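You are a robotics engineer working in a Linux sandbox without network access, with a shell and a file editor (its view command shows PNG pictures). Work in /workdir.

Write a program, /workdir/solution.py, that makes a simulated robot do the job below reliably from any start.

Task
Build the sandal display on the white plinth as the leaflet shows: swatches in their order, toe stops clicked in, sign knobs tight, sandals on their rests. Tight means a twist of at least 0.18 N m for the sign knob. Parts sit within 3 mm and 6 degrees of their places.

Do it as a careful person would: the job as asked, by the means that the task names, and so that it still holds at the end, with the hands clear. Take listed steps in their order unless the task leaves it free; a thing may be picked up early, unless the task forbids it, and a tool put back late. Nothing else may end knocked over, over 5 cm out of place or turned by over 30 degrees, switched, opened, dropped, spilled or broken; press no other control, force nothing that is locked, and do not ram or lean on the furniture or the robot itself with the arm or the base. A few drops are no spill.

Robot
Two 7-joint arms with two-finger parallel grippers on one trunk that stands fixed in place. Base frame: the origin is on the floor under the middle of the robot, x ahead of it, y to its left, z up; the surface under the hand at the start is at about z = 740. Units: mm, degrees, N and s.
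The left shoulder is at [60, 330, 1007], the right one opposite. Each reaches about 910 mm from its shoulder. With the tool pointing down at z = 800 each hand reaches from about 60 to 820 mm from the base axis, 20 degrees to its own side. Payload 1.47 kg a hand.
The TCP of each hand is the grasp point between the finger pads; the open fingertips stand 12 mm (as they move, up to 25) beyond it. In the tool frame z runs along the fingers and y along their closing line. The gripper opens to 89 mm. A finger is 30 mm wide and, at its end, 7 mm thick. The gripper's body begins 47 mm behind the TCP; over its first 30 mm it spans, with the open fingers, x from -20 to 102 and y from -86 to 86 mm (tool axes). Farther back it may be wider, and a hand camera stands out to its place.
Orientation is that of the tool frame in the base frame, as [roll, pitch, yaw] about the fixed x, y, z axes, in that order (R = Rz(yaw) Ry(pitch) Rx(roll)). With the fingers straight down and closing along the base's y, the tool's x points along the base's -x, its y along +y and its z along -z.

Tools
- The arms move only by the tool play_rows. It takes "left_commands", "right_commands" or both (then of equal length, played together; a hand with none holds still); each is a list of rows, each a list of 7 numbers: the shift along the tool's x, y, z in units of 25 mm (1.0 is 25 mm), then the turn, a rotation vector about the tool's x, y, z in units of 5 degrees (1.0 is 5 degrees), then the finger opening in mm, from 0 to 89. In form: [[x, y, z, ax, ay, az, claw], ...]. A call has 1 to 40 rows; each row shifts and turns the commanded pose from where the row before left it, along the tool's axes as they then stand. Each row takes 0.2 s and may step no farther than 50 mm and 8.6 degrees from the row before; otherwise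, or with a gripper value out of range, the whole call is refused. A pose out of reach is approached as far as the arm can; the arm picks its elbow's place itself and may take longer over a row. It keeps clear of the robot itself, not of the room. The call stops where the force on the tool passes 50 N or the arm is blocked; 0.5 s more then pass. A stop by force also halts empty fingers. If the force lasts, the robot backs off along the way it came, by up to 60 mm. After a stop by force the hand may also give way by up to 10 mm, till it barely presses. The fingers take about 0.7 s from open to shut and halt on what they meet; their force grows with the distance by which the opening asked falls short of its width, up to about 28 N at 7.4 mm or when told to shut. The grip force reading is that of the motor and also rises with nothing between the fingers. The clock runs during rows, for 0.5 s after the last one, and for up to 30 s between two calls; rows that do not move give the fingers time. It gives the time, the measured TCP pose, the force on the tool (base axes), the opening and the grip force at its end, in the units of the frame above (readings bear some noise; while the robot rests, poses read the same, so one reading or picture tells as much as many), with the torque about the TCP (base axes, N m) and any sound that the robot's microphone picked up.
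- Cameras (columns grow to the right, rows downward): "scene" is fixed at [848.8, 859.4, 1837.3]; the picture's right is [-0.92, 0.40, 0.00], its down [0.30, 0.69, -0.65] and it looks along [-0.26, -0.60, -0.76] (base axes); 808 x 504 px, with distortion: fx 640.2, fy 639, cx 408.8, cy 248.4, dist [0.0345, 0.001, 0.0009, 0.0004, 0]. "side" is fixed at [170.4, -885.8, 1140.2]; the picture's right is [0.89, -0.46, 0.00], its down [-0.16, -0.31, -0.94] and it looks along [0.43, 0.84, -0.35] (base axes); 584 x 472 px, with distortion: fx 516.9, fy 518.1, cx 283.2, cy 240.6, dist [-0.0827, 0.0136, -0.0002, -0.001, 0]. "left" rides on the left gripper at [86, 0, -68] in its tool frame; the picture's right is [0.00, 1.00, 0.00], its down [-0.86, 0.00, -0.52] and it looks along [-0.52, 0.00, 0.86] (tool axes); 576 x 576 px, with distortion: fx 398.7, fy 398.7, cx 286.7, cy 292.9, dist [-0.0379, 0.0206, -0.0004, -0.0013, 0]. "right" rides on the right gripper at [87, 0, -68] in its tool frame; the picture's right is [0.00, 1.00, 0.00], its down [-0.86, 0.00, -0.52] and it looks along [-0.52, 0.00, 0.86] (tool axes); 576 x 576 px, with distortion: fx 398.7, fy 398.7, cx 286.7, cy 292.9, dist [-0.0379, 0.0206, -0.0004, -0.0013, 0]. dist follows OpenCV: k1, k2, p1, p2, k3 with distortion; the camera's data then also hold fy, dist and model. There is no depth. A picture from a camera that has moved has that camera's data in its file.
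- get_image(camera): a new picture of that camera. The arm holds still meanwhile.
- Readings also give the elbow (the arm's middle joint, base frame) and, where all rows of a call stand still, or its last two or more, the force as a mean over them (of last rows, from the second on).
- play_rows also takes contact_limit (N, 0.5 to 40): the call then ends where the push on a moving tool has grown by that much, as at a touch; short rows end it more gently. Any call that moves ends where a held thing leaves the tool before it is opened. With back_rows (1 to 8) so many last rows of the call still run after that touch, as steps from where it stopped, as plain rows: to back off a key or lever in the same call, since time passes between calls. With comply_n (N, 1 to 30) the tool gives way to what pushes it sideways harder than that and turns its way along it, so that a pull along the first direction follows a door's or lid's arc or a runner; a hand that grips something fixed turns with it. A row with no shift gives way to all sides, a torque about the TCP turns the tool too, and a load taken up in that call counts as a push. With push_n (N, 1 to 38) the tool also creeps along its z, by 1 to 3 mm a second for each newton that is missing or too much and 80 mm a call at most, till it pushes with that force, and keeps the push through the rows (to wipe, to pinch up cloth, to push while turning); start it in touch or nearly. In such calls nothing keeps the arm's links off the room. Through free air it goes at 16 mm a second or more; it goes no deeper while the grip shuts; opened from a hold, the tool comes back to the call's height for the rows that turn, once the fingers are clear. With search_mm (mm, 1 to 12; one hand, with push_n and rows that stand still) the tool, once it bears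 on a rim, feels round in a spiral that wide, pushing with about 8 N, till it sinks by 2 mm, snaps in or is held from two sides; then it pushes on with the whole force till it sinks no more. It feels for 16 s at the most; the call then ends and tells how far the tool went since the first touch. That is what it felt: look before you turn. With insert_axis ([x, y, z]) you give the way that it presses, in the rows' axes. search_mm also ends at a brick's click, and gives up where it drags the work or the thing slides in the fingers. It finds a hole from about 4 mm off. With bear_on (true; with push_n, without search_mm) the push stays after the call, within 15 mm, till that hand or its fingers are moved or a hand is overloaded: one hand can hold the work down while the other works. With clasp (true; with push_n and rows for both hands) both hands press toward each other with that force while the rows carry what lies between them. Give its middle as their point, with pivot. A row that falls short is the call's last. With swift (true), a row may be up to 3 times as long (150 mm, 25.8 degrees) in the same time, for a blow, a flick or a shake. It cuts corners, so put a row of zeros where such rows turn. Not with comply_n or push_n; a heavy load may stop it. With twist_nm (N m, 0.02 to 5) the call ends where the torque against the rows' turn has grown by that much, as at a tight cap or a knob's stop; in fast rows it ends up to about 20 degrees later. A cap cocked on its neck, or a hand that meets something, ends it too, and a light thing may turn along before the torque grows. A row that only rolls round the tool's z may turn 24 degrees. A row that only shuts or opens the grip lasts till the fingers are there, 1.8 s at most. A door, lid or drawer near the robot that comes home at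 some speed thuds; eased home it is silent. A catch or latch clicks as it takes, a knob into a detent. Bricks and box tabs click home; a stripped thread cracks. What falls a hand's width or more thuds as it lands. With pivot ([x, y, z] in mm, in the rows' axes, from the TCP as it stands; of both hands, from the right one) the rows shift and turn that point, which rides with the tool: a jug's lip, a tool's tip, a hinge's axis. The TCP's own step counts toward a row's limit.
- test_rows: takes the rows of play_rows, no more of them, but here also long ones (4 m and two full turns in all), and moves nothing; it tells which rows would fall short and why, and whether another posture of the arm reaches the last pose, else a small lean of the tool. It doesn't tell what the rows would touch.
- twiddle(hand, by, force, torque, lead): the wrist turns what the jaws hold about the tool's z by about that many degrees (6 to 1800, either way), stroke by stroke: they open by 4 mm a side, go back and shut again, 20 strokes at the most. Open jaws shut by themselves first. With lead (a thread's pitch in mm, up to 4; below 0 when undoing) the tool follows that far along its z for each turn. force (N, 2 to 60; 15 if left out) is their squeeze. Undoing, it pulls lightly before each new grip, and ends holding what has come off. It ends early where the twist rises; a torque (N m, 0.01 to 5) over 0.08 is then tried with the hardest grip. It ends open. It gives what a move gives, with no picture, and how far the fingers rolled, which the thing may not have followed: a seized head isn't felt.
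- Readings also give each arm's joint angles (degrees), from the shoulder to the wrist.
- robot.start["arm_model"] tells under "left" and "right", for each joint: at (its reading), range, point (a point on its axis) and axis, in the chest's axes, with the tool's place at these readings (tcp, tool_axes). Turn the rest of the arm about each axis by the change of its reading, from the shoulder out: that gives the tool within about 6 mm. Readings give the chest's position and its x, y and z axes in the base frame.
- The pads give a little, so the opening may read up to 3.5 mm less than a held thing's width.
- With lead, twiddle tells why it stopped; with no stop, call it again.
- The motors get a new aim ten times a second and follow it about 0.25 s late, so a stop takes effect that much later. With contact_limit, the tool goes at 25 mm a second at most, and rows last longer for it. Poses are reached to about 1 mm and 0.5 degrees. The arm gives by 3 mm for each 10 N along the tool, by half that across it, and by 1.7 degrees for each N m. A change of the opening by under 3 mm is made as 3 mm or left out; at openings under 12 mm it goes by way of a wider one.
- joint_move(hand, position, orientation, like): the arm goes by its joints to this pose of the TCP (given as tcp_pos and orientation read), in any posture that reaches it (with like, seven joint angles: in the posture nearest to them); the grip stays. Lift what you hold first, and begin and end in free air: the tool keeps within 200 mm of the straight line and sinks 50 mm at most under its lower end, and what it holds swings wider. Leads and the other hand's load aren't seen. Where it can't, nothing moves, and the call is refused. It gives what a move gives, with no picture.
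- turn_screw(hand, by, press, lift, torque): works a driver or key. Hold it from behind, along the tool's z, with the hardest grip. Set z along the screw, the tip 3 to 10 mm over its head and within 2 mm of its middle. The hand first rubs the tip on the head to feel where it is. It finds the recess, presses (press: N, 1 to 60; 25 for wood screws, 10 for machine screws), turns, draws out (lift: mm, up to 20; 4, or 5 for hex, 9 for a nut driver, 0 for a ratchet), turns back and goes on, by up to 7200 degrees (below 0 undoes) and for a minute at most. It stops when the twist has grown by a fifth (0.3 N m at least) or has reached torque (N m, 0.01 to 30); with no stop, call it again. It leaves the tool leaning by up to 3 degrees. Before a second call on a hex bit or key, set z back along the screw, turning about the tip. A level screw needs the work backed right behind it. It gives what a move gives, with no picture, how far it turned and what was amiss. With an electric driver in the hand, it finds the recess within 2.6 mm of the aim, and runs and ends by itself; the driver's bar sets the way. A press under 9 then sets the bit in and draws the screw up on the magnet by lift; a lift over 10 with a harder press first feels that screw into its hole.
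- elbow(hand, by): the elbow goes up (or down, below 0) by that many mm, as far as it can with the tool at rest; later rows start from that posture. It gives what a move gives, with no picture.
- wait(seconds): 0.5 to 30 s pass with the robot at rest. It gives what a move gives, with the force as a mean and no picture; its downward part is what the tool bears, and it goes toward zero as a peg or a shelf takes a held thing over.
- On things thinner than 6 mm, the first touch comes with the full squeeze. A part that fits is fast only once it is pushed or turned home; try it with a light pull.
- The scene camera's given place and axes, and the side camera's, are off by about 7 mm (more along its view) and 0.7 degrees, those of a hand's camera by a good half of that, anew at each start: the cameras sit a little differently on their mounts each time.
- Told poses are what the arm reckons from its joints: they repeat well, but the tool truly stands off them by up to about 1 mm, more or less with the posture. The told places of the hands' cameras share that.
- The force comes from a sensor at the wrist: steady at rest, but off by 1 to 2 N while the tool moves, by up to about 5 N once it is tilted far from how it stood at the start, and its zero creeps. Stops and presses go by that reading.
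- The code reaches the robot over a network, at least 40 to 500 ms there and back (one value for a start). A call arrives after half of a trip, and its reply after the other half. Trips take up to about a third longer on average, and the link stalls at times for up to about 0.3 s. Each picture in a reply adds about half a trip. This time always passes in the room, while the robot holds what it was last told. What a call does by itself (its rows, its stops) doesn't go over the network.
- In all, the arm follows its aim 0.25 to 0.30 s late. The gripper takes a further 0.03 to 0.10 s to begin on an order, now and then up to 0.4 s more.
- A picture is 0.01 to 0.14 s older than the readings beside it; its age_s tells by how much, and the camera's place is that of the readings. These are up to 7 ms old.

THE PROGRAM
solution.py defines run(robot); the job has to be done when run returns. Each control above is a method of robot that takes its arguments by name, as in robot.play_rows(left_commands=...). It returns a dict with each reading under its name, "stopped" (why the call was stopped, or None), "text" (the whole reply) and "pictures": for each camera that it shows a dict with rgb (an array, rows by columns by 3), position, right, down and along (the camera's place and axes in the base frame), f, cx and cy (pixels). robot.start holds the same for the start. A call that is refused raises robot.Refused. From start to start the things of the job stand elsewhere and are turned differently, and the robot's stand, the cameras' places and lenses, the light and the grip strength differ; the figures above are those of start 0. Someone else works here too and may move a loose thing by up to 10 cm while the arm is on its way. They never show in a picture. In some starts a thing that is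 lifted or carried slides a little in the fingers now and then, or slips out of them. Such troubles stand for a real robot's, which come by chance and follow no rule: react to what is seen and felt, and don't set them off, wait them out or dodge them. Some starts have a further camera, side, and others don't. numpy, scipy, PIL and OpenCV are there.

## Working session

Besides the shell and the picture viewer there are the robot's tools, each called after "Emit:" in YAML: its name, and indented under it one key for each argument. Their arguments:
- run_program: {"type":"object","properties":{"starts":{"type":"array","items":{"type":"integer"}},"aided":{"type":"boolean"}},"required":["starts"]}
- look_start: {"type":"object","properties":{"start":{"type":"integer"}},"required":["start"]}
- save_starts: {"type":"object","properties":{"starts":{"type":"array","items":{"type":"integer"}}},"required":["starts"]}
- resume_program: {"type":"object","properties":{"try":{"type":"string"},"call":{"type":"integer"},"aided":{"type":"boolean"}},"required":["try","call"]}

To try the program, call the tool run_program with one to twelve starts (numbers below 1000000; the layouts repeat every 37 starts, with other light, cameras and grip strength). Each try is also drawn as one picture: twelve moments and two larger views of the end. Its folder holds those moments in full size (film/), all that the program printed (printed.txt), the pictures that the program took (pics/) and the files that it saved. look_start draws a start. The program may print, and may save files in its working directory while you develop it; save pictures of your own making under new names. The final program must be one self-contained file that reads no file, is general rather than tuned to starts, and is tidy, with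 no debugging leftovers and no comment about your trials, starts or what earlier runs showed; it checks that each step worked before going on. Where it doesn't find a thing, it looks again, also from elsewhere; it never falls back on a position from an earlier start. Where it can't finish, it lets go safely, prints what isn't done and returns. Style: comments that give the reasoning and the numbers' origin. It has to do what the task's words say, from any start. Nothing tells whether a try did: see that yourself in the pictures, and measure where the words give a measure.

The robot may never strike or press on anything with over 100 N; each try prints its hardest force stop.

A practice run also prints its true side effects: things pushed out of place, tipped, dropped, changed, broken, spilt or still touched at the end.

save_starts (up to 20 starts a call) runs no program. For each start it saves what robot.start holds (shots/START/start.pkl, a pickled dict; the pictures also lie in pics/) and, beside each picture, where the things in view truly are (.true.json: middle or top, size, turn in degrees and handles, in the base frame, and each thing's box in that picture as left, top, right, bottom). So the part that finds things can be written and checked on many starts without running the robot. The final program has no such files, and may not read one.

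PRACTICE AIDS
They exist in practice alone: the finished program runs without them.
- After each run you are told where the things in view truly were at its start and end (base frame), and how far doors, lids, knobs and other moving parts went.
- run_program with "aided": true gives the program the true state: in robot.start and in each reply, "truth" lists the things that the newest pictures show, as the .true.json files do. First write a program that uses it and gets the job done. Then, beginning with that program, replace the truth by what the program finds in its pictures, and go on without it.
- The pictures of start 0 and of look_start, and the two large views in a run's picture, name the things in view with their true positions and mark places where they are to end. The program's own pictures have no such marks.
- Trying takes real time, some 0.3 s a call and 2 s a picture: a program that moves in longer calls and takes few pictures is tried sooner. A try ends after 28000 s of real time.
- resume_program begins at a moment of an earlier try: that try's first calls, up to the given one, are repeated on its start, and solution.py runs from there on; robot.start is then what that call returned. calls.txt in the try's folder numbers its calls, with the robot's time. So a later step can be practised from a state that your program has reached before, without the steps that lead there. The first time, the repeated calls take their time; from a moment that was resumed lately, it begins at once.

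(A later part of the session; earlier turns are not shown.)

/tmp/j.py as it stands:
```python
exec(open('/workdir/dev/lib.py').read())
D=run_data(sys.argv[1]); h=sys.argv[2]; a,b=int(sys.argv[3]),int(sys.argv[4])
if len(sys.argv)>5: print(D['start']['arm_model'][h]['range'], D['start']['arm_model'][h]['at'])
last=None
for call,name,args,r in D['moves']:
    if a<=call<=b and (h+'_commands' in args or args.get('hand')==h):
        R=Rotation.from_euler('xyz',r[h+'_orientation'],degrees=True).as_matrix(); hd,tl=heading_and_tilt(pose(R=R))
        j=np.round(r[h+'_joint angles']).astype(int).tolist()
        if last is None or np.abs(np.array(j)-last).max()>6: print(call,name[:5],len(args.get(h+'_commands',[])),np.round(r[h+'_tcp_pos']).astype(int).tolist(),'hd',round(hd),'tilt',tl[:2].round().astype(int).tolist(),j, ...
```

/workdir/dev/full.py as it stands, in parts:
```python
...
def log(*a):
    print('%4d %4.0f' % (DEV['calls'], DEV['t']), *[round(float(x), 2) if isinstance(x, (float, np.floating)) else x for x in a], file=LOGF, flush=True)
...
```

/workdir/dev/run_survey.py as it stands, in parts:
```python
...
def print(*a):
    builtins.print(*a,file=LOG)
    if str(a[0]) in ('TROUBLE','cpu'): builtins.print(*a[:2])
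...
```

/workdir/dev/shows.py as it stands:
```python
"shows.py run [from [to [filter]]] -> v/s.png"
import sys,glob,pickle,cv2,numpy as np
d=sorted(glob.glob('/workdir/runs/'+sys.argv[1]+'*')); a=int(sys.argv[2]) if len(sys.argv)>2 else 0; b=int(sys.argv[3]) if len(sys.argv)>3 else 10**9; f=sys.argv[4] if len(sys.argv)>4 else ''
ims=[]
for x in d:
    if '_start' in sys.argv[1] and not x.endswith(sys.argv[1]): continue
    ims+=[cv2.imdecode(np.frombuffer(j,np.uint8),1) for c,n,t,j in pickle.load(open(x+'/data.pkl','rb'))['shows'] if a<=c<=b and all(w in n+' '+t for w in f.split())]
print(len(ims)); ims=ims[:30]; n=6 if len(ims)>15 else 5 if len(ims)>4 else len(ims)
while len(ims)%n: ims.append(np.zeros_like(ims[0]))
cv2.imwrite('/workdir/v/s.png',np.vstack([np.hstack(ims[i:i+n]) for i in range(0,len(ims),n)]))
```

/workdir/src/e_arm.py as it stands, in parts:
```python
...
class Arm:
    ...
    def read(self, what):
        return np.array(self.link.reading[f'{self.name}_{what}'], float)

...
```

```bash
cd /workdir; sed -n 143,262p runs/037_start308/log.txt | cut -c1-230 | awk '!(/test_rows/ && c++>7)'; python /tmp/j.py 037_start308 left 355 530 r; sed -n 715,724p runs/037_start308/calls.txt | cut -c1-300
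```

```text
 344  539 ===== 10 left shoe rest
 344  539 miss left shoe rest 281.3 -58.7 1.5 {err [ 1.   0.8 -0. ] tilt 3/4 yaw 0/-180}
 347  543 plan left shoe rest left 4.6 grip 54 [ 7.   0.  38.4] 0 open 70.0 headings 0 0 way True
 350  548 confirm left shoe rest 0.71 1330.53 [-0.1 -0.3  0.2] [ 0.1 -0.  -0.1]
 356  557 gripped left shoe rest 54.4 54 {err [0.9 0.4 0.1] tilt 4/4 yaw -0/-180}
 359  560     > play_rows stopped in row 4 (left hand): the held thing left the tool; the commanded pose is now the measured one []
 359  560 TROUBLE the left arm did not get there: stopped in row 4 (left hand): the held thing left the tool; the commanded pose is now the measured one
 373  580 search left shoe rest [(0.5, array([-13., 364.,  10.])), (0.36, array([-30., 373.,  17.])), (0.34, array([  2., 361.,  10.])), (0.3, array([-30., 358.,   6.]))]
 380  599 examine left shoe rest [('left shoe rest', 0.53, 61)]
 380  599 located left shoe rest (array([-13.1, 363.6,  10.9]), 61.0, -18.2, '{err [1.1 1.1 0.4] tilt 61/61 yaw -18/162}')
 380  599 miss left shoe rest 320.2 -64.1 64.0 {err [1.1 1.1 0.4] tilt 61/61 yaw -18/162}
 380  599 meeting offers 102
 381  599 plan left shoe rest left 11.3 grip 8 [ 79.3 -30.7  36.6] 88 open 24.0 headings 24 -42 way True
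 384  606 confirm left shoe rest 0.46 809.53 [ 0.1 -0.7  0. ] [-0.1 -0.  -0. ]
 386  611 gripped left shoe rest 8.8 8 {err [1.2 0.4 0.4] tilt 61/61 yaw -18/162}
 391  620 in hand left shoe rest 0.57 0.49 242 sunk -0.2 -1.3 {err [-0.1  0.3  0.4] tilt 28/28 yaw -122/59} {err [-0.3  0.3  0.3] tilt 29/28 yaw -121/59}
 392  620 plan left shoe rest right 8.3 grip 54 [ 7.   0.  38.4] 0 open 70.0 headings -103 0 way True
 395  625 confirm left shoe rest 0.56 1115.72 [ 0.5 -0.6  0.6] [ 0.1  0.2 -0.1]
 398  630 gripped left shoe rest 54.1 54 {err [ 0.5 -0.3  0.9] tilt 29/28 yaw -122/59}
 401  633     test_rows: left : row 5, 6 (row 5: the arm would meet the other arm; short by 7.0 mm and 8.0 degrees; no clear posture reaches the last pose
 402  633     test_rows: left : row 5 (row 5: the arm would meet the other arm; short by 22.0 mm and 1.0 degrees; no clear posture reaches the last pose f
 403  633     test_rows: left : row 5, 6 (row 5: the arm would meet the other arm; short by 6.0 mm and 13.0 degrees; no clear posture reaches the last pos
 403  633 untwist left [ 37. -31.  39. 150. -62.  32.  21.] -38.0
 404  633     test_rows: left : row 5, 6 (row 5: the arm would meet the other arm; short by 7.0 mm and 8.0 degrees; no clear posture reaches the last pose
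 405  633     test_rows: left : row 5 (row 5: the arm would meet the other arm; short by 22.0 mm and 1.0 degrees; no clear posture reaches the last pose f
 406  633     test_rows: left : row 5, 6 (row 5: the arm would meet the other arm; short by 6.0 mm and 13.0 degrees; no clear posture reaches the last pos
 406  633 untwist left [ 37. -31.  39. 150. -62.  32.  21.] -38.0
 407  633     test_rows: left : row 5, 6 (row 5: the arm would meet the other arm; short by 7.0 mm and 8.0 degrees; no clear posture reaches the last pose
 408  633     test_rows: left : row 5 (row 5: the arm would meet the other arm; short by 22.0 mm and 1.0 degrees; no clear posture reaches the last pose f
 409  633 untwist left [ 37. -31.  39. 150. -62.  32.  21.] -38.0
 414  644 in hand left shoe rest 0.17 0.28 1172 sunk -3.1 -2.3 {err [-1.3 -0.9  1. ] tilt 0/1 yaw 0/-179} {err [-0.2 -0.7  4.1] tilt 2/1 yaw 1/-179}
 428  657 untwist left [ 99. -35.  -1. 163. -77.  84. 128.] 5.0
 434  657 untwist left [ 99. -35.  -1. 163. -77.  84. 128.] 5.0
 440  657 untwist left [ 99. -35.  -1. 163. -77.  84. 128.] 5.0
 440  657 inspect left shoe rest 0.47 0.68 {err [-1.5 -0.5  1.1] tilt 0/1 yaw 0/-179} {err [ 0.9 -0.5  0.7] tilt 5/1 yaw 2/-179}
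 447  671   touch 12.5 of 18 [-0.5 -0.7 12.5] [0.3 0.  0.7]
 448  673   seated 0.7 [-0.1  0.1  0.7] [1.  0.3 1.1]
 451  676 confirm left shoe rest 0.72 1173.35 [-0.5 -0.  -0.5] [0.4 0.6 0. ]
 451  676 miss left shoe rest 0.4 -0.3 0.7 {err [1.7 0.5 0.4] tilt 4/5 yaw 0/180}
 451  676 ===== 11 right shoe rest
 451  676 miss right shoe rest 289.1 -88.8 1.5 {err [ 1.3  0.8 -0.2] tilt 3/4 yaw 0/-180}
 457  676 untwist left [ 98. -35.  -1. 163. -77.  83. 128.] -11.0
 463  676 untwist left [ 98. -35.  -1. 163. -77.  83. 128.] -11.0
 469  676 untwist left [ 98. -35.  -1. 163. -77.  83. 128.] -11.0
 469  676 TROUBLE the left arm finds no way aside
 469  676 miss right shoe rest 289.1 -88.8 1.5 {err [ 1.3  0.8 -0.2] tilt 3/4 yaw 0/-180}
 475  676 untwist left [ 98. -35.  -1. 163. -77.  83. 128.] -11.0
 481  676 untwist left [ 98. -35.  -1. 163. -77.  83. 128.] -11.0
 487  676 untwist left [ 98. -35.  -1. 163. -77.  83. 128.] -11.0
 487  676 TROUBLE the left arm finds no way aside
 490  692     > elbow  ['right hand out of reach, approached as far as the arm can: row 1']
 490  692 untwist right [-170.   33.  140.  116.  -21.   90.   66.] 8.0
 496  697 plinth 0.78 [ 0.3  0.1 -0. ] 0.01
 496  697 miss right shoe rest 289.1 -88.8 1.5 {err [ 1.3  0.8 -0.2] tilt 3/4 yaw 0/-180}
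 499  705 untwist right [-169.   33.  139.  116.  -21.   90.   66.] 8.0
 500  705 plan right shoe rest right 5.1 grip 54 [ 7.   0.  38.4] 0 open 70.0 headings 0 0 way True
 505  712 confirm right shoe rest 0.66 1235.33 [0.2 0.  0.1] [ 0.1 -0.1 -0. ]
 509  720 gripped right shoe rest 54.1 54 {err [ 1.5  0.8 -0. ] tilt 4/4 yaw -0/-180}
 513  724 in hand right shoe rest 0.66 0.7 1160 sunk -0.7 -1.2 {err [ 1.2 -0.7  0.5] tilt 0/0 yaw 0/-180} {err [ 1.6 -0.3  1.3] tilt 1/0 yaw 0/-180}
 518  732   touch 12.3 of 18 [ 0.1 -0.9 12.3] [ 0.2 -0.8  0. ]
 519  733   seated 0.1 [ 0.2 -0.4  0.1] [ 0.3 -0.8  1.1]
 522  736 confirm right shoe rest 0.76 1166.15 [-1.  -0.2 -0.6] [0.1 1.2 0. ]
 522  736 miss right shoe rest 0.6 -0.2 1.2 {err [1.4 0.5 0.5] tilt 4/4 yaw 0/-180}
 522  736 ===== 12 left toe stop
[[-175.0, 175.0], [-116.0, 118.0], [-175.0, 175.0], [-3.0, 181.0], [-175.0, 175.0], [-95.0, 178.0], [-175.0, 175.0]] [39.5, -11.07, -13.14, 123.73, -2.77, 67.08, -152.24]
355 play_ 2 [440, 320, 801] hd -1 tilt [0, -4] [-24, 0, 26, 150, -1, 26, 2] [110, 327, 1300]
359 play_ 12 [439, 320, 889] hd 0 tilt [0, -4] [-24, -15, 26, 146, 9, 45, -6] [42, 297, 1302]
361 play_ 4 [436, 320, 935] hd -1 tilt [0, -4] [-23, -20, 24, 142, 10, 53, -7] [17, 289, 1299]
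363 play_ 15 [406, 290, 1026] hd 76 tilt [29, -7] [-40, -44, 52, 135, 4, 70, 78] [-51, 181, 1239]
364 elbow 0 [405, 289, 1026] hd 75 tilt [29, -7] [-4, -27, 25, 135, -20, 73, 100] [-28, 302, 1290]
367 play_ 8 [456, 489, 968] hd 76 tilt [-15, 3] [-12, -1, -16, 117, 12, 74, 44] [103, 354, 1301]
370 play_ 14 [483, 332, 988] hd 10 tilt [-1, 6] [2, -5, -3, 118, 1, 73, 9] [88, 332, 1303]
371 play_ 11 [510, 177, 987] hd -56 tilt [12, 9] [14, 11, 10, 99, -10, 84, -30] [162, 295, 1285]
375 play_ 8 [433, 358, 982] hd -73 tilt [-19, -6] [1, -21, -15, 137, 16, 63, -93] [1, 344, 1298]
378 play_ 16 [565, 344, 1002] hd -7 tilt [2, 20] [5, 24, -7, 78, 0, 98, -8] [226, 322, 1254]
379 play_ 4 [565, 344, 932] hd -7 tilt [2, 20] [5, 25, -7, 88, 0, 87, -8] [231, 321, 1251]
383 play_ 7 [533, 303, 840] hd -7 tilt [31, 6] [22, 20, -8, 114, -29, 62, 25] [202, 279, 1263]
389 play_ 19 [404, 114, 991] hd -58 tilt [3, -27] [37, -26, 2, 145, -25, 44, -3] [-7, 378, 1293]
390 play_ 12 [293, -79, 992] hd -105 tilt [-22, -56] [28, -22, 42, 146, -76, 30, 31] [-22, 333, 1293]
400 play_ 4 [256, -65, 1014] hd -105 tilt [-22, -56] [37, -31, 39, 150, -62, 32, 21] [-51, 372, 1280]
419 play_ 24 [76, 76, 1066] hd -5 tilt [-6, -75] [51, -79, 68, 150, -9, 74, 85] [-156, 520, 1083]
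420 elbow 0 [76, 76, 1066] hd -5 tilt [-7, -75] [111, -24, 24, 145, -48, 108, 131] [68, 407, 1294]
421 play_ 6 [257, 61, 1018] hd -5 tilt [-6, -75] [99, -35, -1, 163, -77, 84, 128] [80, 454, 1277]
492 play_ 8 [413, 0, 1043] hd -8 tilt [-4, -30] [103, -22, -46, 127, -47, 57, 72] [115, 397, 1292]
495 play_ 6 [553, -20, 1021] hd -8 tilt [0, 0] [70, 36, -54, 71, 29, 86, 12] [168, 157, 1224]
498 play_ 16 [307, 589, 1096] hd 73 tilt [0, 0] [41, -55, -50, 114, -40, 105, 69] [-80, 507, 1201]
499 elbow 0 [307, 588, 1096] hd 73 tilt [0, 0] [-19, -25, -21, 118, -9, 86, 36] [-20, 322, 1293]
528 play_ 10 [410, 404, 848] hd 75 tilt [0, 0] [-9, -10, -3, 150, -1, 41, 63] [60, 333, 1305]
715 1026.4 s play_rows
716 1027.7 s play_rows
717 1029.1 s play_rows
718 1029.2 s test_rows
719 1031.4 s play_rows
720 1031.5 s get_image
721 1032.8 s play_rows
722 1033.9 s play_rows
723 1035.0 s play_rows
724 1037.2 s play_rows
```

```bash
cd /workdir; grep -h "ticket lean" runs/037_*/log.txt | cut -c1-100; for r in 301 310; do echo "--- $r"; sed -n '/===== 17/,/  stroke/p' runs/037_start$r/log.txt | cut -c1-210 | head -48; done
```

```text
 311  521 ticket lean 6.48 0.65 {err [-0.4  0.  -0.4] tilt 6/7 yaw 0/-90}
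 324  538 ticket lean 2.62 0.56 {err [-0.   0.5 -0.3] tilt 2/2 yaw 0/-90}
 337  555 ticket lean 6.37 0.67 {err [ 0.3  0.3 -0.4] tilt 6/7 yaw 0/-90}
 350  572 ticket lean 4.14 0.61 {err [-0.2  0.4 -0.4] tilt 4/4 yaw 0/-90}
 363  590 ticket lean -0.05 0.53 {err [ 0.2  0.5 -0.2] tilt 0/0 yaw 0/-90}
1007 1716 ticket lean -0.71 0.62 {err [-0.6 -1.1 -0.3] tilt 0/0 yaw 0/-90}
 368  697 ticket lean 1.03 0.65 {err [-0.7  0.6 -0.4] tilt 1/0 yaw 0/-90}
1132 2090 ticket lean 1.11 0.69 {err [-0.  -0.6 -0.4] tilt 0/0 yaw 0/-90}
 361  592 ticket lean -2.05 0.57 {err [ 0.7  0.2 -0.3] tilt 2/2 yaw 0/-90}
1258 1905 ticket lean -2.11 0.61 {err [ 0.5 -0.4 -0.2] tilt 2/2 yaw 0/-90}
 305  437 ticket lean 0.25 0.64 {err [-0.7 -0.5 -0.3] tilt 1/0 yaw 1/-89}
 821 1254 ticket lean 0.41 0.71 {err [-0.1 -0.4 -0.3] tilt 0/0 yaw 0/-89}
 284  445 ticket lean -4.6 0.76 {err [ 0.4  0.7 -0.7] tilt 4/5 yaw 0/-90}
 297  462 ticket lean -3.21 0.74 {err [ 0.4  0.5 -0.8] tilt 2/3 yaw 0/-90}
 310  478 ticket lean -0.69 0.71 {err [ 1.3  0.5 -0.7] tilt 0/0 yaw 0/-90}
1102 1724 ticket lean -0.56 0.69 {err [ 0.3  0.2 -0.7] tilt 0/0 yaw 0/-90}
 332  532 ticket lean 1.27 0.58 {err [ 0.9  0.1 -0.1] tilt 1/0 yaw -0/-90}
1321 2046 ticket lean 1.15 0.63 {err [ 1.1 -0.2 -0.1] tilt 0/0 yaw -0/-90}
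 285  451 ticket lean -0.31 0.65 {err [ 0.   0.9 -0.4] tilt 0/0 yaw 0/-90}
 313  562 ticket lean 0.57 0.69 {err [-0.1 -0.2  0.2] tilt 1/0 yaw -0/-90}
1098 1918 ticket lean 0.7 0.56 {err [ 0.8 -0.8  0.1] tilt 0/0 yaw -0/-90}
 371  685 ticket lean 0.86 0.54 {err [-0.9 -1.3 -0.1] tilt 0/0 yaw 0/-89}
1207 2145 ticket lean 0.87 0.56 {err [-0.4 -1.2 -0.1] tilt 0/0 yaw 0/-90}
--- 301
 671 1213 ===== 17 left sign knob
 679 1227 examine left sign knob [('left sign knob', 0.49, 7), ('left sign knob', 0.47, 8)]
 679 1227 located left sign knob (array([-185.8,  302.4,  -14.1]), 7.5, -172.8, '')
 679 1227 miss left sign knob 434.7 -218.6 7.1 
 680 1227 plan left sign knob left 4.8 grip 27 [ 2.6  0.  36.7] 20 open 43.0 headings 6 24 way True
 683 1233 confirm left sign knob 0.25 226.55 [ 2.9 -0.1 -0.5] [-0.1  0.3  0.1]
 683 1233 TROUBLE the left sign knob is not where it was
 690 1246 examine left sign knob [('left sign knob', 0.44, 5), ('left sign knob', 0.42, 4)]
 690 1246 located left sign knob (array([-185.1,  301.1,  -14.4]), 5.0, 165.3, '')
 690 1246 miss left sign knob 433.8 -218.9 4.4 
 691 1246 plan left sign knob left 5.0 grip 27 [ 6.6  0.  34.9] 30 open 43.0 headings 4 46 way True
 694 1253 confirm left sign knob 0.22 204.5 [ 2.4  0.4 -0.7] [-0.   0.3  0.1]
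 694 1253 TROUBLE the left sign knob is not where it was
 701 1262 plinth 0.66 [ 0.1  0.5 -0. ] -0.03
 707 1275 examine left sign knob [('left sign knob', 0.4, 5), ('left sign knob', 0.38, 4)]
 707 1275 located left sign knob (array([-185.1,  301.3,  -16.9]), 5.2, 142.4, '')
 707 1275 miss left sign knob 435.2 -221.4 4.6 
 708 1275 plan left sign knob left 7.3 grip 27 [-1.9  0.  36.7] 20 open 43.0 headings 11 24 way True
 711 1281 confirm left sign knob 0.34 229.29 [ 0.2  1.  -0. ] [-0.2 -0.2 -0. ]
 715 1289 gripped left sign knob 28.5 27 
 719 1296 in hand left sign knob 0.33 0.33 301 sunk -0.7 -1.5  
 719 1296 confirm sign 0.8 1027.3 [-1.5  0.6  0. ] [-0.  -0.8 -0.2]
 722 1302   touch 8.6 of 8.5 [0.1 0.2 8.6] [-0.3  0.5  0.2]
 727 1309   touch 8.7 of 8.5 [ 1.9 -0.1  8.7] [-0.3  0.3  0.3]
 731 1315   touch 8.8 of 8.5 [1.1 0.9 8.8] [-0.3  0.6  0.3]
 736 1322   touch 8.7 of 8.5 [-0.7 -0.1  8.7] [-0.2  0.4  0. ]
 741 1329   touch 8.6 of 8.5 [-0.9 -0.7  8.6] [-0.2  0.6  0.6]
 746 1336   touch 8.7 of 8.5 [ 0.2 -2.   8.7] [0.  0.5 0.2]
 751 1343   touch 8.9 of 8.5 [2.8 0.1 8.9] [-0.1  0.6  0.2]
 756 1350   touch 8.8 of 8.5 [1.9 0.5 8.8] [0.  0.3 0.3]
 761 1357   touch 8.9 of 8.5 [1.1 2.1 8.9] [-0.2  0.5  0.3]
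 766 1365   touch 1.7 of 8.5 [-0.4  2.9  1.7] [-0.1  0.3 -0.2]
 767 1366   seated 1.0 [-0.3  2.4  1. ] [-0.1  0.3  0.4]
 770 1370 confirm left sign knob 0.68 286.7 [ 0.6  1.4 -0.1] [-0.2  0.1  0.2]
 770 1370 miss left sign knob 1.6 -0.1 0.3 
 773 1376 stroke left 0 160 -160
 774 1376 confirm left sign knob 0.68 276.17 [1.3 0.6 0.1] [-0. -0. -0.]
 779 1396   stroke 0 320 0.02 [-1.   1.4  0. ] [ 0.4 -0.3 -0.4] False
--- 310
 593 1010 ===== 17 left sign knob
 593 1010 untwist right [-168.   33.  138.  116.  -22.   90.  136.] -15.0
 597 1018 untwist right [-168.   33.  138.  116.  -22.   90.  136.] -15.0
 601 1023 examine left sign knob [('left sign knob', 0.34, 36), ('left sign knob', 0.31, 54)]
 601 1023 located left sign knob (array([-80.3, 457.8, -12.5]), 36.3, 134.9, '')
 601 1023 miss left sign knob 459.4 -218.5 36.6 
 601 1023 untwist right [-168.   33.  138.  116.  -22.   90.  136.] -15.0
 602 1023 plan left sign knob left 2.1 grip 27 [-12.7   0.   35.1] 5 open 43.0 headings -31 -34 way True
 605 1034 confirm left sign knob 0.38 227.91 [ 1.1  0.5 -0.1] [ 0.  0. -0.]
 609 1042 gripped left sign knob 30.0 27 
 611 1044 TROUBLE the fingers did not get the left sign knob
 611 1044 untwist right [-168.   33.  138.  116.  -22.   90.  136.] -15.0
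 614 1048 untwist right [-167.   33.  138.  116.  -22.   90.  136.] -14.0
 617 1052 examine left sign knob [('left sign knob', 0.3, 20), ('left sign knob', 0.38, 89)]
 617 1052 located left sign knob (array([-73.1, 453.9, -10.1]), 89.5, -81.7, '')
 617 1052 miss left sign knob 452.0 -216.1 89.2 
 617 1052 untwist right [-167.   33.  138.  116.  -22.   90.  136.] -14.0
 618 1052 plan left sign knob left 9.5 grip 27 [12.6  0.  34.9] 30 open 43.0 headings -119 -67 way True
 622 1062 confirm left sign knob 0.38 283.6 [-0.2  1.  -0. ] [ 0.2  0.  -0.3]
 625 1068 gripped left sign knob 28.1 27 
 630 1076 in hand left sign knob 0.31 0.28 280 sunk 0.3 4.4  
 635 1084   touch 0.8 of 0.0 [ 0.5 -0.2  0.8] [0.  0.1 0.7]
 635 1084   seated 0.8 [ 0.5 -0.2  0.8] [0.  0.1 0.7]
 638 1086 confirm left sign knob 0.45 281.78 [0.1 0.1 0. ] [ 0.1 -0.1  0. ]
 638 1086 miss left sign knob 294.6 -212.0 0.4 
 638 1086 untwist right [-167.   33.  138.  116.  -22.   90.  136.] -15.0
 639 1086 plan left sign knob left 0.9 grip 27 [ 2.2  0.  35.1] 5 open 43.0 headings -131 -133 way True
 642 1091 confirm left sign knob 0.51 264.21 [-0.6  1.2  0.1] [ 0.  -0.   0.1]
 645 1097 gripped left sign knob 28.1 27 
 649 1102 in hand left sign knob 0.5 0.62 266 sunk -0.2 5.5  
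 649 1102 confirm sign 0.83 982.21 [ 1.4  0.6 -0. ] [-0.  -0.6 -0.1]
 651 1106   touch 9.3 of 8.5 [0.1 0.2 9.3] [0.1 0.1 0.8]
 656 1113   touch 9.1 of 8.5 [2.2 0.2 9.2] [ 0.2 -0.2  0.5]
 661 1119   touch 9.2 of 8.5 [1.1 1.5 9.3] [0.2 0.1 0.9]
 664 1123   touch 9.3 of 8.5 [-1.3  1.2  9.3] [ 0.  -0.1  0.5]
 668 1128   touch 9.3 of 8.5 [-0.3 -0.4  9.3] [0.3 0.2 1.2]
 673 1135   touch 9.2 of 8.5 [ 0.9 -1.1  9.3] [ 0.2 -0.2  0.9]
 678 1141   touch 9.2 of 8.5 [2.7 0.4 9.3] [ 0.1 -0.1  1. ]
 683 1148   touch 9.2 of 8.5 [3.  1.6 9.3] [0.  0.2 0.6]
 688 1154   touch 9.3 of 8.5 [0.  2.1 9.3] [ 0.  -0.2  0.7]
 691 1158   touch 9.2 of 8.5 [-0.5  2.6  9.2] [0.2 0.2 0.9]
 696 1164   touch 9.3 of 8.5 [-1.8  1.8  9.3] [0.1 0.  1.1]
 701 1171   touch 9.1 of 8.5 [-2.3  0.3  9.1] [0.1 0.2 0.8]
 706 1178   touch 2.6 of 8.5 [-1.5 -2.2  2.6] [ 0.2 -0.4  0.3]
 707 1180   seated 1.3 [-1.9 -1.6  1.3] [0.  0.  0.5]
 710 1182 confirm left sign knob 0.7 261.08 [-0.4 -1.  -0.1] [0.  0.1 0.1]
 710 1182 miss left sign knob 1.1 -0.1 0.1 
 710 1182 untwist right [-167.   33.  138.  116.  -22.   90.  136.] -15.0
```

```bash
cd /workdir; cat > /tmp/taps.py <<'EOF'
import sys,re,glob
for f in sorted(sum((glob.glob(f'/workdir/runs/{p}_*/log.txt') for p in sys.argv[1:]),[])):
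    step=None; out={}; 
    for l in open(f):
        m=re.search(r'===== (\d+) (.*)',l)
        if m: step=int(m.group(1)); continue
        if '  touch' in l and 'of 0.0' not in l: out.setdefault(step,[0,''])[0]+=1
        m=re.search(r'seated \S+ \[\s*(\S+)\s+(\S+)',l)
        if m and step in out: out[step][1]='(%s,%s)'%(m.group(1),m.group(2))
    print(f.split('/')[3][4:], ' '.join('%d:%d%s'%(k,v[0],v[1]) for k,v in out.items() if k in (12,13,14,15,16,17,18)))
EOF
python /tmp/taps.py 032 037; python dev/shows.py 037_start301 671 775 knob
```

```text
start270 12:3(0.1,1.1) 13:1(-0.,-0.1) 14:2(1.,-0.5)
start272 12:4(-0.9,0.5) 13:2(1.7,-0.9) 14:11(0.3,-0.5) 15:1(0.3,-0.3) 16:1(1.9,0.) 17:5(-0.8,-0.) 18:1(0.6,-0.6)
start277 12:1(-0.5,0.1) 13:1(-0.2,-0.2) 14:1(0.6,-0.1) 15:1(0.7,0.6) 16:1(-0.2,-0.8) 17:8(2.4,2.4) 18:2(1.9,-0.5)
start281 12:1(-0.4,-0.3) 13:1(0.2,0.5) 14:2(2.4,0.2) 15:2(1.8,0.2) 16:2(2.1,-0.2) 17:3(0.6,1.3) 18:29(1.,-4.1)
start283 12:1(-0.4,0.1) 13:1(0.2,-0.1) 14:1(0.3,0.1) 15:1(0.6,-0.2) 16:1(0.5,-0.) 17:3(-0.3,1.6) 18:1(0.4,-0.8)
start284 
start285 
start293 12:1(-0.1,0.4) 13:3(0.2,0.4) 14:1(1.1,-0.1) 15:2(1.3,0.7) 16:1(0.6,-1.5) 17:8(3.1,1.2) 18:2(1.9,-0.)
start294 12:1(-0.2,-0.1) 13:1(-0.3,0.3) 14:1(-0.2,-0.2) 15:1(1.1,-0.) 16:1(0.5,0.9) 17:1(-0.,0.3) 18:1(0.4,-0.2)
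start299 12:1(-0.8,0.) 13:1(0.1,0.5) 14:1(0.5,0.2) 15:2(1.8,0.3) 16:1(-0.2,1.) 17:9(0.,3.) 18:7(2.9,0.4)
start301 12:1(-0.1,-0.3) 13:1(-0.1,0.5) 14:1(-0.1,0.2) 15:8(2.3,1.1) 16:1(0.3,-0.8) 17:10(-0.3,2.4) 18:30(2.7,-3.)
start302 12:1(0.4,-0.) 13:1(-0.1,-0.) 14:5(-1.,-0.9) 15:2(1.9,-0.2) 16:1(0.7,0.1) 17:5(-1.4,-0.2) 18:13(-2.1,-1.2)
start304 12:1(-0.3,0.4) 13:1(-0.2,-0.8) 14:1(0.2,-0.1) 15:1(1.,0.2) 16:1(1.,0.5) 17:1(-0.4,0.3) 18:1(0.,0.6)
start305 12:1(0.1,-1.) 13:4(-1.2,1.1) 14:20(1.1,2.6) 15:1(-0.2,0.4) 16:1(0.2,-0.4) 17:7(3.6,-0.) 18:5(-1.1,-0.8)
start306 12:1(-0.6,-0.4) 13:1(-0.3,-0.1) 14:3(0.3,-0.8) 15:11(-1.3,0.8) 16:1(-0.5,1.) 17:3(0.2,1.5) 18:14(-0.3,-2.7)
start308 12:1(0.4,-0.1) 13:1(-1.,0.2) 14:1(0.4,0.4) 15:3(-0.5,0.3)
start310 12:2(1.8,0.3) 13:1(0.4,-0.2) 14:3(0.6,0.7) 15:1(0.7,0.5) 16:1(0.5,0.5) 17:13(-1.9,-1.6) 18:1(0.8,0.3)
start312 12:1(-0.7,-0.) 13:1(0.3,0.2) 14:1(1.,0.6) 15:1(0.5,0.8) 16:1(1.,-0.2) 17:4(-1.3,0.5) 18:2(1.2,0.3)
12
```

View /workdir/v/s.png

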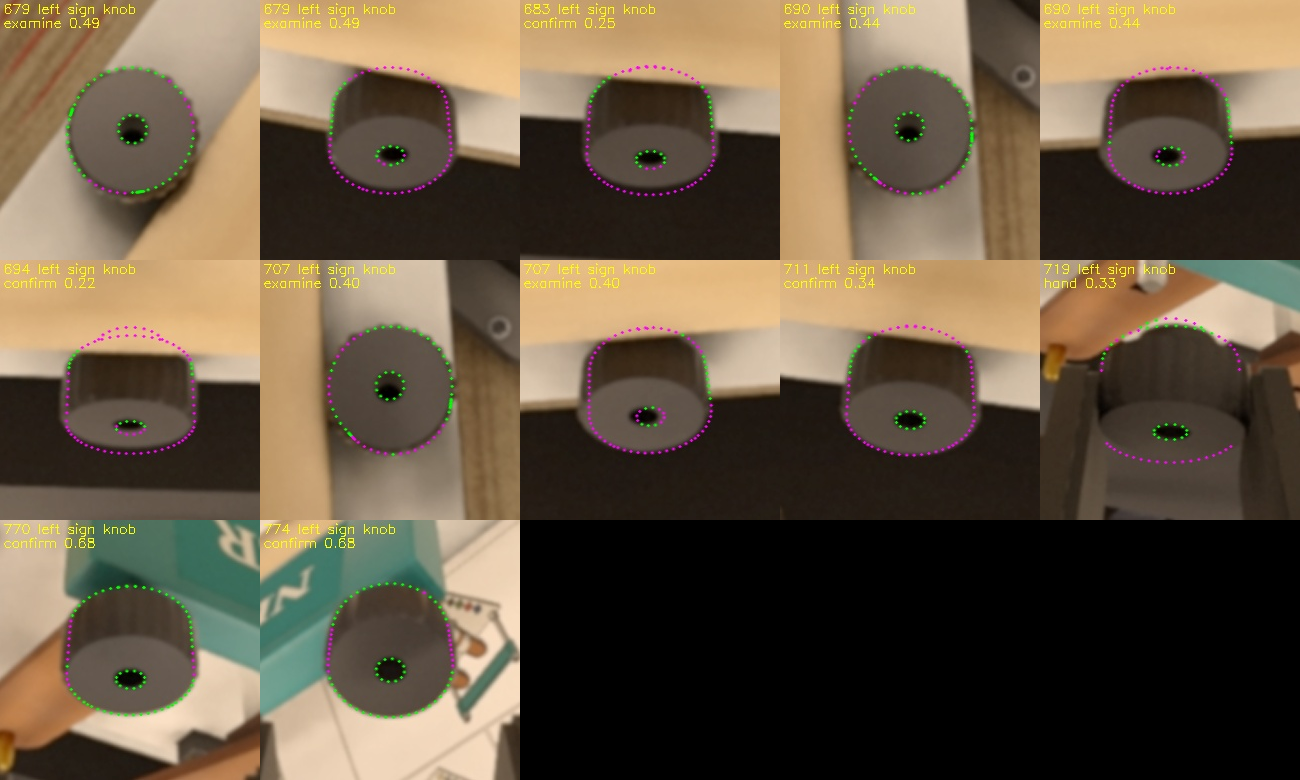

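```bash
cd /workdir; cat > /tmp/k.py <<'EOF'
import sys,re,glob
import numpy as np
np.set_printoptions(precision=1,suppress=True)
def vec(s): return np.array(s.split(),float)
for f in sorted(sum((glob.glob(f'/workdir/runs/{p}_*/log.txt') for p in sys.argv[1:]),[])):
    L=open(f).read()
    for step in (17,18):
        m=re.search(r'===== %d .*?(?=  stroke 0)'%step,L,re.S)
        if not m: continue
        t=m.group(0); t=t[t.rfind(' plan '):]
        g=re.search(r'plan \S+ sign knob (\S+) \S+ grip (\S+) \[(.*?)\] (\S+) .*headings (\S+) (\S+)',t)
        w=re.search(r'gripped \S+ sign knob (\S+)',t); h=re.findall(r'in hand \S+ sign knob (\S+) (\S+) \S+ sunk (\S+) (\S+)',t)
        s=re.findall(r'seated \S+ \[(.*?)\]',t); c=re.findall(r'confirm \S+ sign knob (\S+) \S+ \[(.*?)\]',t); sg=re.findall(r'confirm sign \S+ \S+ \[(.*?)\]',t)
        print(f.split('/')[3][9:],step,g.group(1)[0],'lean',g.group(4),'hd',g.group(6),'w',w.group(1),'pre',c[0][0],vec(c[0][1])[:2],'hand',h[-1],'sign',vec(sg[-1])[:2],'taps',t.count('  touch'),'seat',vec(s[-1])[:2],'rod',sum(vec(x[1]) for x in c[1:])[:2])
EOF
python /tmp/k.py 032 037
```

```text
272 17 l lean 15 hd -50 w 28.0 pre 0.53 [1.8 0.3] hand ('0.68', '0.69', '-0.3', '-0.9') sign [ 0.8 -0.1] taps 5 seat [-0.8 -0. ] rod [-0.8  0.9]
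272 18 r lean 30 hd 10 w 27.7 pre 0.71 [-0.1 -0.9] hand ('0.51', '0.53', '-1.2', '-1.4') sign [-1.8  0.5] taps 1 seat [ 0.6 -0.6] rod [ 0.3 -0.3]
277 17 l lean 10 hd 18 w 27.6 pre 0.52 [ 0.1 -0.7] hand ('0.7', '0.7', '0.0', '0.1') sign [-0.7 -1. ] taps 8 seat [2.4 2.4] rod [1.9 1. ]
277 18 r lean 10 hd 31 w 28.0 pre 0.58 [0.3 0.5] hand ('0.68', '0.71', '1.0', '0.7') sign [0.8 0.9] taps 2 seat [ 1.9 -0.5] rod [ 0.5 -0.4]
281 17 l lean 0 hd 45 w 27.4 pre 0.53 [0.2 0. ] hand ('0.64', '0.64', '-0.2', '-0.2') sign [-0.8 -1.7] taps 3 seat [0.6 1.3] rod [-0.1  2. ]
281 18 r lean 10 hd -41 w 27.7 pre 0.52 [1.3 0.2] hand ('0.21', '0.27', '-1.3', '2.4') sign [-0.4  3.2] taps 29 seat [ 1.  -4.1] rod [ 0.7 -1.6]
283 17 l lean 15 hd 98 w 27.3 pre 0.58 [1.8 0.3] hand ('0.51', '0.57', '0.8', '1.3') sign [-0.1 -0.6] taps 3 seat [-0.3  1.6] rod [-0.4  2.1]
283 18 r lean 20 hd -96 w 27.9 pre 0.4 [0.6 0.3] hand ('0.44', '0.46', '0.3', '-1.0') sign [0.4 2.1] taps 1 seat [ 0.4 -0.8] rod [ 1.1 -1. ]
293 17 l lean 10 hd -31 w 28.0 pre 0.57 [ 0.6 -0.6] hand ('0.71', '0.71', '-0.3', '-1.2') sign [-0.5 -0.8] taps 8 seat [3.1 1.2] rod [1.5 1. ]
293 18 r lean 10 hd 63 w 27.6 pre 0.56 [ 0.6 -0.4] hand ('0.78', '0.78', '-0.3', '-0.2') sign [0.8 1.4] taps 2 seat [ 1.9 -0. ] rod [-0.2  0.1]
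294 17 l lean 20 hd -32 w 27.5 pre 0.53 [0.4 0.2] hand ('0.62', '0.64', '0.1', '1.8') sign [-0.4  0.1] taps 1 seat [-0.   0.3] rod [0.1 0.2]
294 18 r lean 15 hd -2 w 27.5 pre 0.59 [-0.   0.1] hand ('0.67', '0.66', '0.1', '-0.4') sign [0.7 0.4] taps 1 seat [ 0.4 -0.2] rod [-0.6 -0.3]
299 17 l lean 0 hd 45 w 28.0 pre 0.58 [ 0.8 -0.3] hand ('0.59', '0.6', '0.5', '0.1') sign [-1.2 -0.7] taps 9 seat [0. 3.] rod [1.4 1.9]
299 18 r lean 10 hd -70 w 27.6 pre 0.56 [ 0.7 -0. ] hand ('0.44', '0.56', '-0.0', '3.7') sign [0.6 2.2] taps 7 seat [2.9 0.4] rod [0.1 0. ]
301 17 l lean 20 hd 24 w 28.5 pre 0.34 [0.2 1. ] hand ('0.33', '0.33', '-0.7', '-1.5') sign [-1.5  0.6] taps 10 seat [-0.3  2.4] rod [1.9 2. ]
301 18 r lean 20 hd -63 w 27.9 pre 0.47 [-0.1 -1.1] hand ('0.37', '0.39', '0.3', '-1.2') sign [0.7 4.4] taps 30 seat [ 2.7 -3. ] rod [ 3.7 -1.5]
302 17 l lean 20 hd -50 w 28.1 pre 0.53 [0.4 0.8] hand ('0.51', '0.48', '1.1', '1.3') sign [-0. -0.] taps 5 seat [-1.4 -0.2] rod [-0.6  0.5]
302 18 r lean 30 hd -106 w 27.5 pre 0.4 [-0.7 -1.5] hand ('0.36', '0.46', '0.9', '-3.0') sign [1.6 0.2] taps 13 seat [-2.1 -1.2] rod [-0.6  0.2]
304 17 l lean 0 hd 30 w 27.5 pre 0.53 [ 1.5 -0.1] hand ('0.58', '0.61', '0.6', '1.2') sign [-0.5  0.3] taps 1 seat [-0.4  0.3] rod [-1.6 -0.1]
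304 18 r lean 10 hd 78 w 27.2 pre 0.53 [0.2 0.9] hand ('0.66', '0.68', '0.3', '1.4') sign [-2.  -0.4] taps 1 seat [0.  0.6] rod [-0.1  0.1]
305 17 l lean 5 hd -47 w 27.9 pre 0.61 [0.3 0.1] hand ('0.69', '0.68', '-0.2', '-0.9') sign [-0.2 -0.8] taps 7 seat [ 3.6 -0. ] rod [0.4 1.1]
305 18 r lean 20 hd -113 w 27.6 pre 0.5 [-0.4 -1.1] hand ('0.51', '0.52', '0.4', '-0.2') sign [2.4 2.6] taps 5 seat [-1.1 -0.8] rod [0.4 0.3]
306 17 l lean 15 hd -32 w 27.5 pre 0.5 [-0.3  0.1] hand ('0.69', '0.69', '-0.3', '-0.6') sign [-0.3 -0.2] taps 3 seat [0.2 1.5] rod [0.8 1.1]
306 18 r lean 30 hd -107 w 27.5 pre 0.27 [ 0.6 -1.9] hand ('0.33', '0.44', '1.4', '-3.8') sign [0.2 2.5] taps 14 seat [-0.3 -2.7] rod [ 0.9 -0.2]
310 17 l lean 5 hd -133 w 28.1 pre 0.51 [-0.6  1.2] hand ('0.5', '0.62', '-0.2', '5.5') sign [1.4 0.6] taps 13 seat [-1.9 -1.6] rod [-0.9 -1.5]
310 18 r lean 15 hd 47 w 27.7 pre 0.52 [-0.7 -0.3] hand ('0.7', '0.68', '1.0', '0.7') sign [-1.6 -0.5] taps 1 seat [0.8 0.3] rod [1.4 0.8]
312 17 l lean 15 hd -33 w 27.2 pre 0.52 [ 0.8 -0.3] hand ('0.7', '0.73', '1.2', '1.4') sign [-0.2 -0.3] taps 4 seat [-1.3  0.5] rod [0.2 0.2]
312 18 r lean 20 hd 14 w 27.2 pre 0.55 [-0.3  0.7] hand ('0.57', '0.59', '-0.5', '1.6') sign [-1.6  1. ] taps 2 seat [1.2 0.3] rod [1.1 0.2]
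```

```bash
cd /workdir; for f in runs/0{2[5-9],3}*_start*/log.txt; do grep -H -B1 -A4 "TROUBLE.*\(is not where it was\|has moved\)" $f | grep "confirm\|examine\|TROUBLE" | sed 's/runs\///; s/\/log.txt//' | cut -c1-150; done | awk '/confirm/{printf "\n%s", $0; next} /TROUBLE/{next} /examine/{s=$0; sub(/.*\[\(/,"",s); printf " => %s", substr(s,1,40)}' | tail -40
```

```text
025_start150- 255  393 confirm black swatch 0.0 224.63 [ 0. -0. -0.] [-0.  0. -0.] => 'black swatch', 0.02, 1)] => 'black swatch', 0.02, 1)] => 'black swatch', 0.64, 1), ('black swatch
025_start153- 673 1017 confirm left sign knob 0.33 238.23 [ 0.1 -0.3 -0. ] [ 0.2 -0.2  0.1] => 'left sign knob', 0.48, 4), ('black swat
025_start153- 684 1032 confirm left sign knob 0.34 241.54 [-0.  -0.2  0.1] [ 0.2 -0.2  0. ] => 'left sign knob', 0.49, 4), ('ticket hol
025_start153- 695 1047 confirm left sign knob 0.35 203.12 [-0.  -0.1  0.1] [ 0.1 -0.3 -0. ] => 'left sign knob', 0.48, 4), ('ticket hol
025_start153- 706 1063 confirm left sign knob 0.36 233.62 [ 0.1 -0.3 -0.1] [ 0.3 -0.2  0. ] => 'left sign knob', 0.48, 4), ('ticket hol
025_start153- 716 1077 confirm left sign knob 0.33 206.41 [-0.  -0.3  0.1] [ 0.1 -0.3 -0. ]
025_start157- 355  513 confirm left shoe rest 0.37 1205.01 [-0.7 -0.3 -0.9] [-0.1  2.   0.1] => 'left shoe rest', 0.56, 10), ('left shoe
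025_start157- 365  524 confirm left shoe rest 0.35 1209.18 [-0.5  0.  -1.2] [0.  2.6 0.5] => 'left shoe rest', 0.56, 10), ('left shoe
025_start158- 653 1030 confirm right toe stop 0.35 100.75 [ 0.1 -0.1 -0.1] [ 0.2 -0.2  0. ] => 'right toe stop', 0.66, 5)]
027_start199- 393  559 confirm left toe stop 0.37 148.82 [ 0.1  0.3 -0.1] [-0.2  0.  -0.1] => 'left toe stop', 0.52, 4)]
027_start200-1157 1868 confirm left sandal 0.01 1502.58 [ 0. -0.  0.] [ 0.  -0.  -0.1] => 'left sandal', 0.08, 3)] => 'left sandal', 0.06, 6)] => 'left sandal', 0.71, 0), ('left sandal',
027_start202- 198  393 confirm blue swatch 0.03 224.87 [ 0. -0.  0.] [-0.   0.1  0. ]
027_start216- 593  984 confirm right toe stop 0.27 142.64 [-1.9  0.2 -0.2] [ 0.2 -0.1 -0.2] => 'right toe stop', 0.46, 2)]
030_start223- 699 1201 confirm right sign pole 0.24 326.91 [-1.7 -2.7 -0. ] [ 0.2  0.3 -0.5]
030_start223- 716 1228 confirm right sign pole 0.56 506.6 [1.  0.9 1.7] [-0.9  0.   0.3]
030_start223- 747 1270 confirm right sign pole 0.22 886.74 [-0.5 -0.5  2.7] [-1.1  0.2 -0.2]
030_start223- 761 1292 confirm right sign pole 0.77 700.8 [ 1.3  0.9 -0.6] [0.3 0.1 0.3]
037_start301- 683 1233 confirm left sign knob 0.25 226.55 [ 2.9 -0.1 -0.5] [-0.1  0.3  0.1] => 'left sign knob', 0.44, 5), ('left sign 
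037_start301- 694 1253 confirm left sign knob 0.22 204.5 [ 2.4  0.4 -0.7] [-0.   0.3  0.1] => 'left sign knob', 0.4, 5), ('left sign k
```

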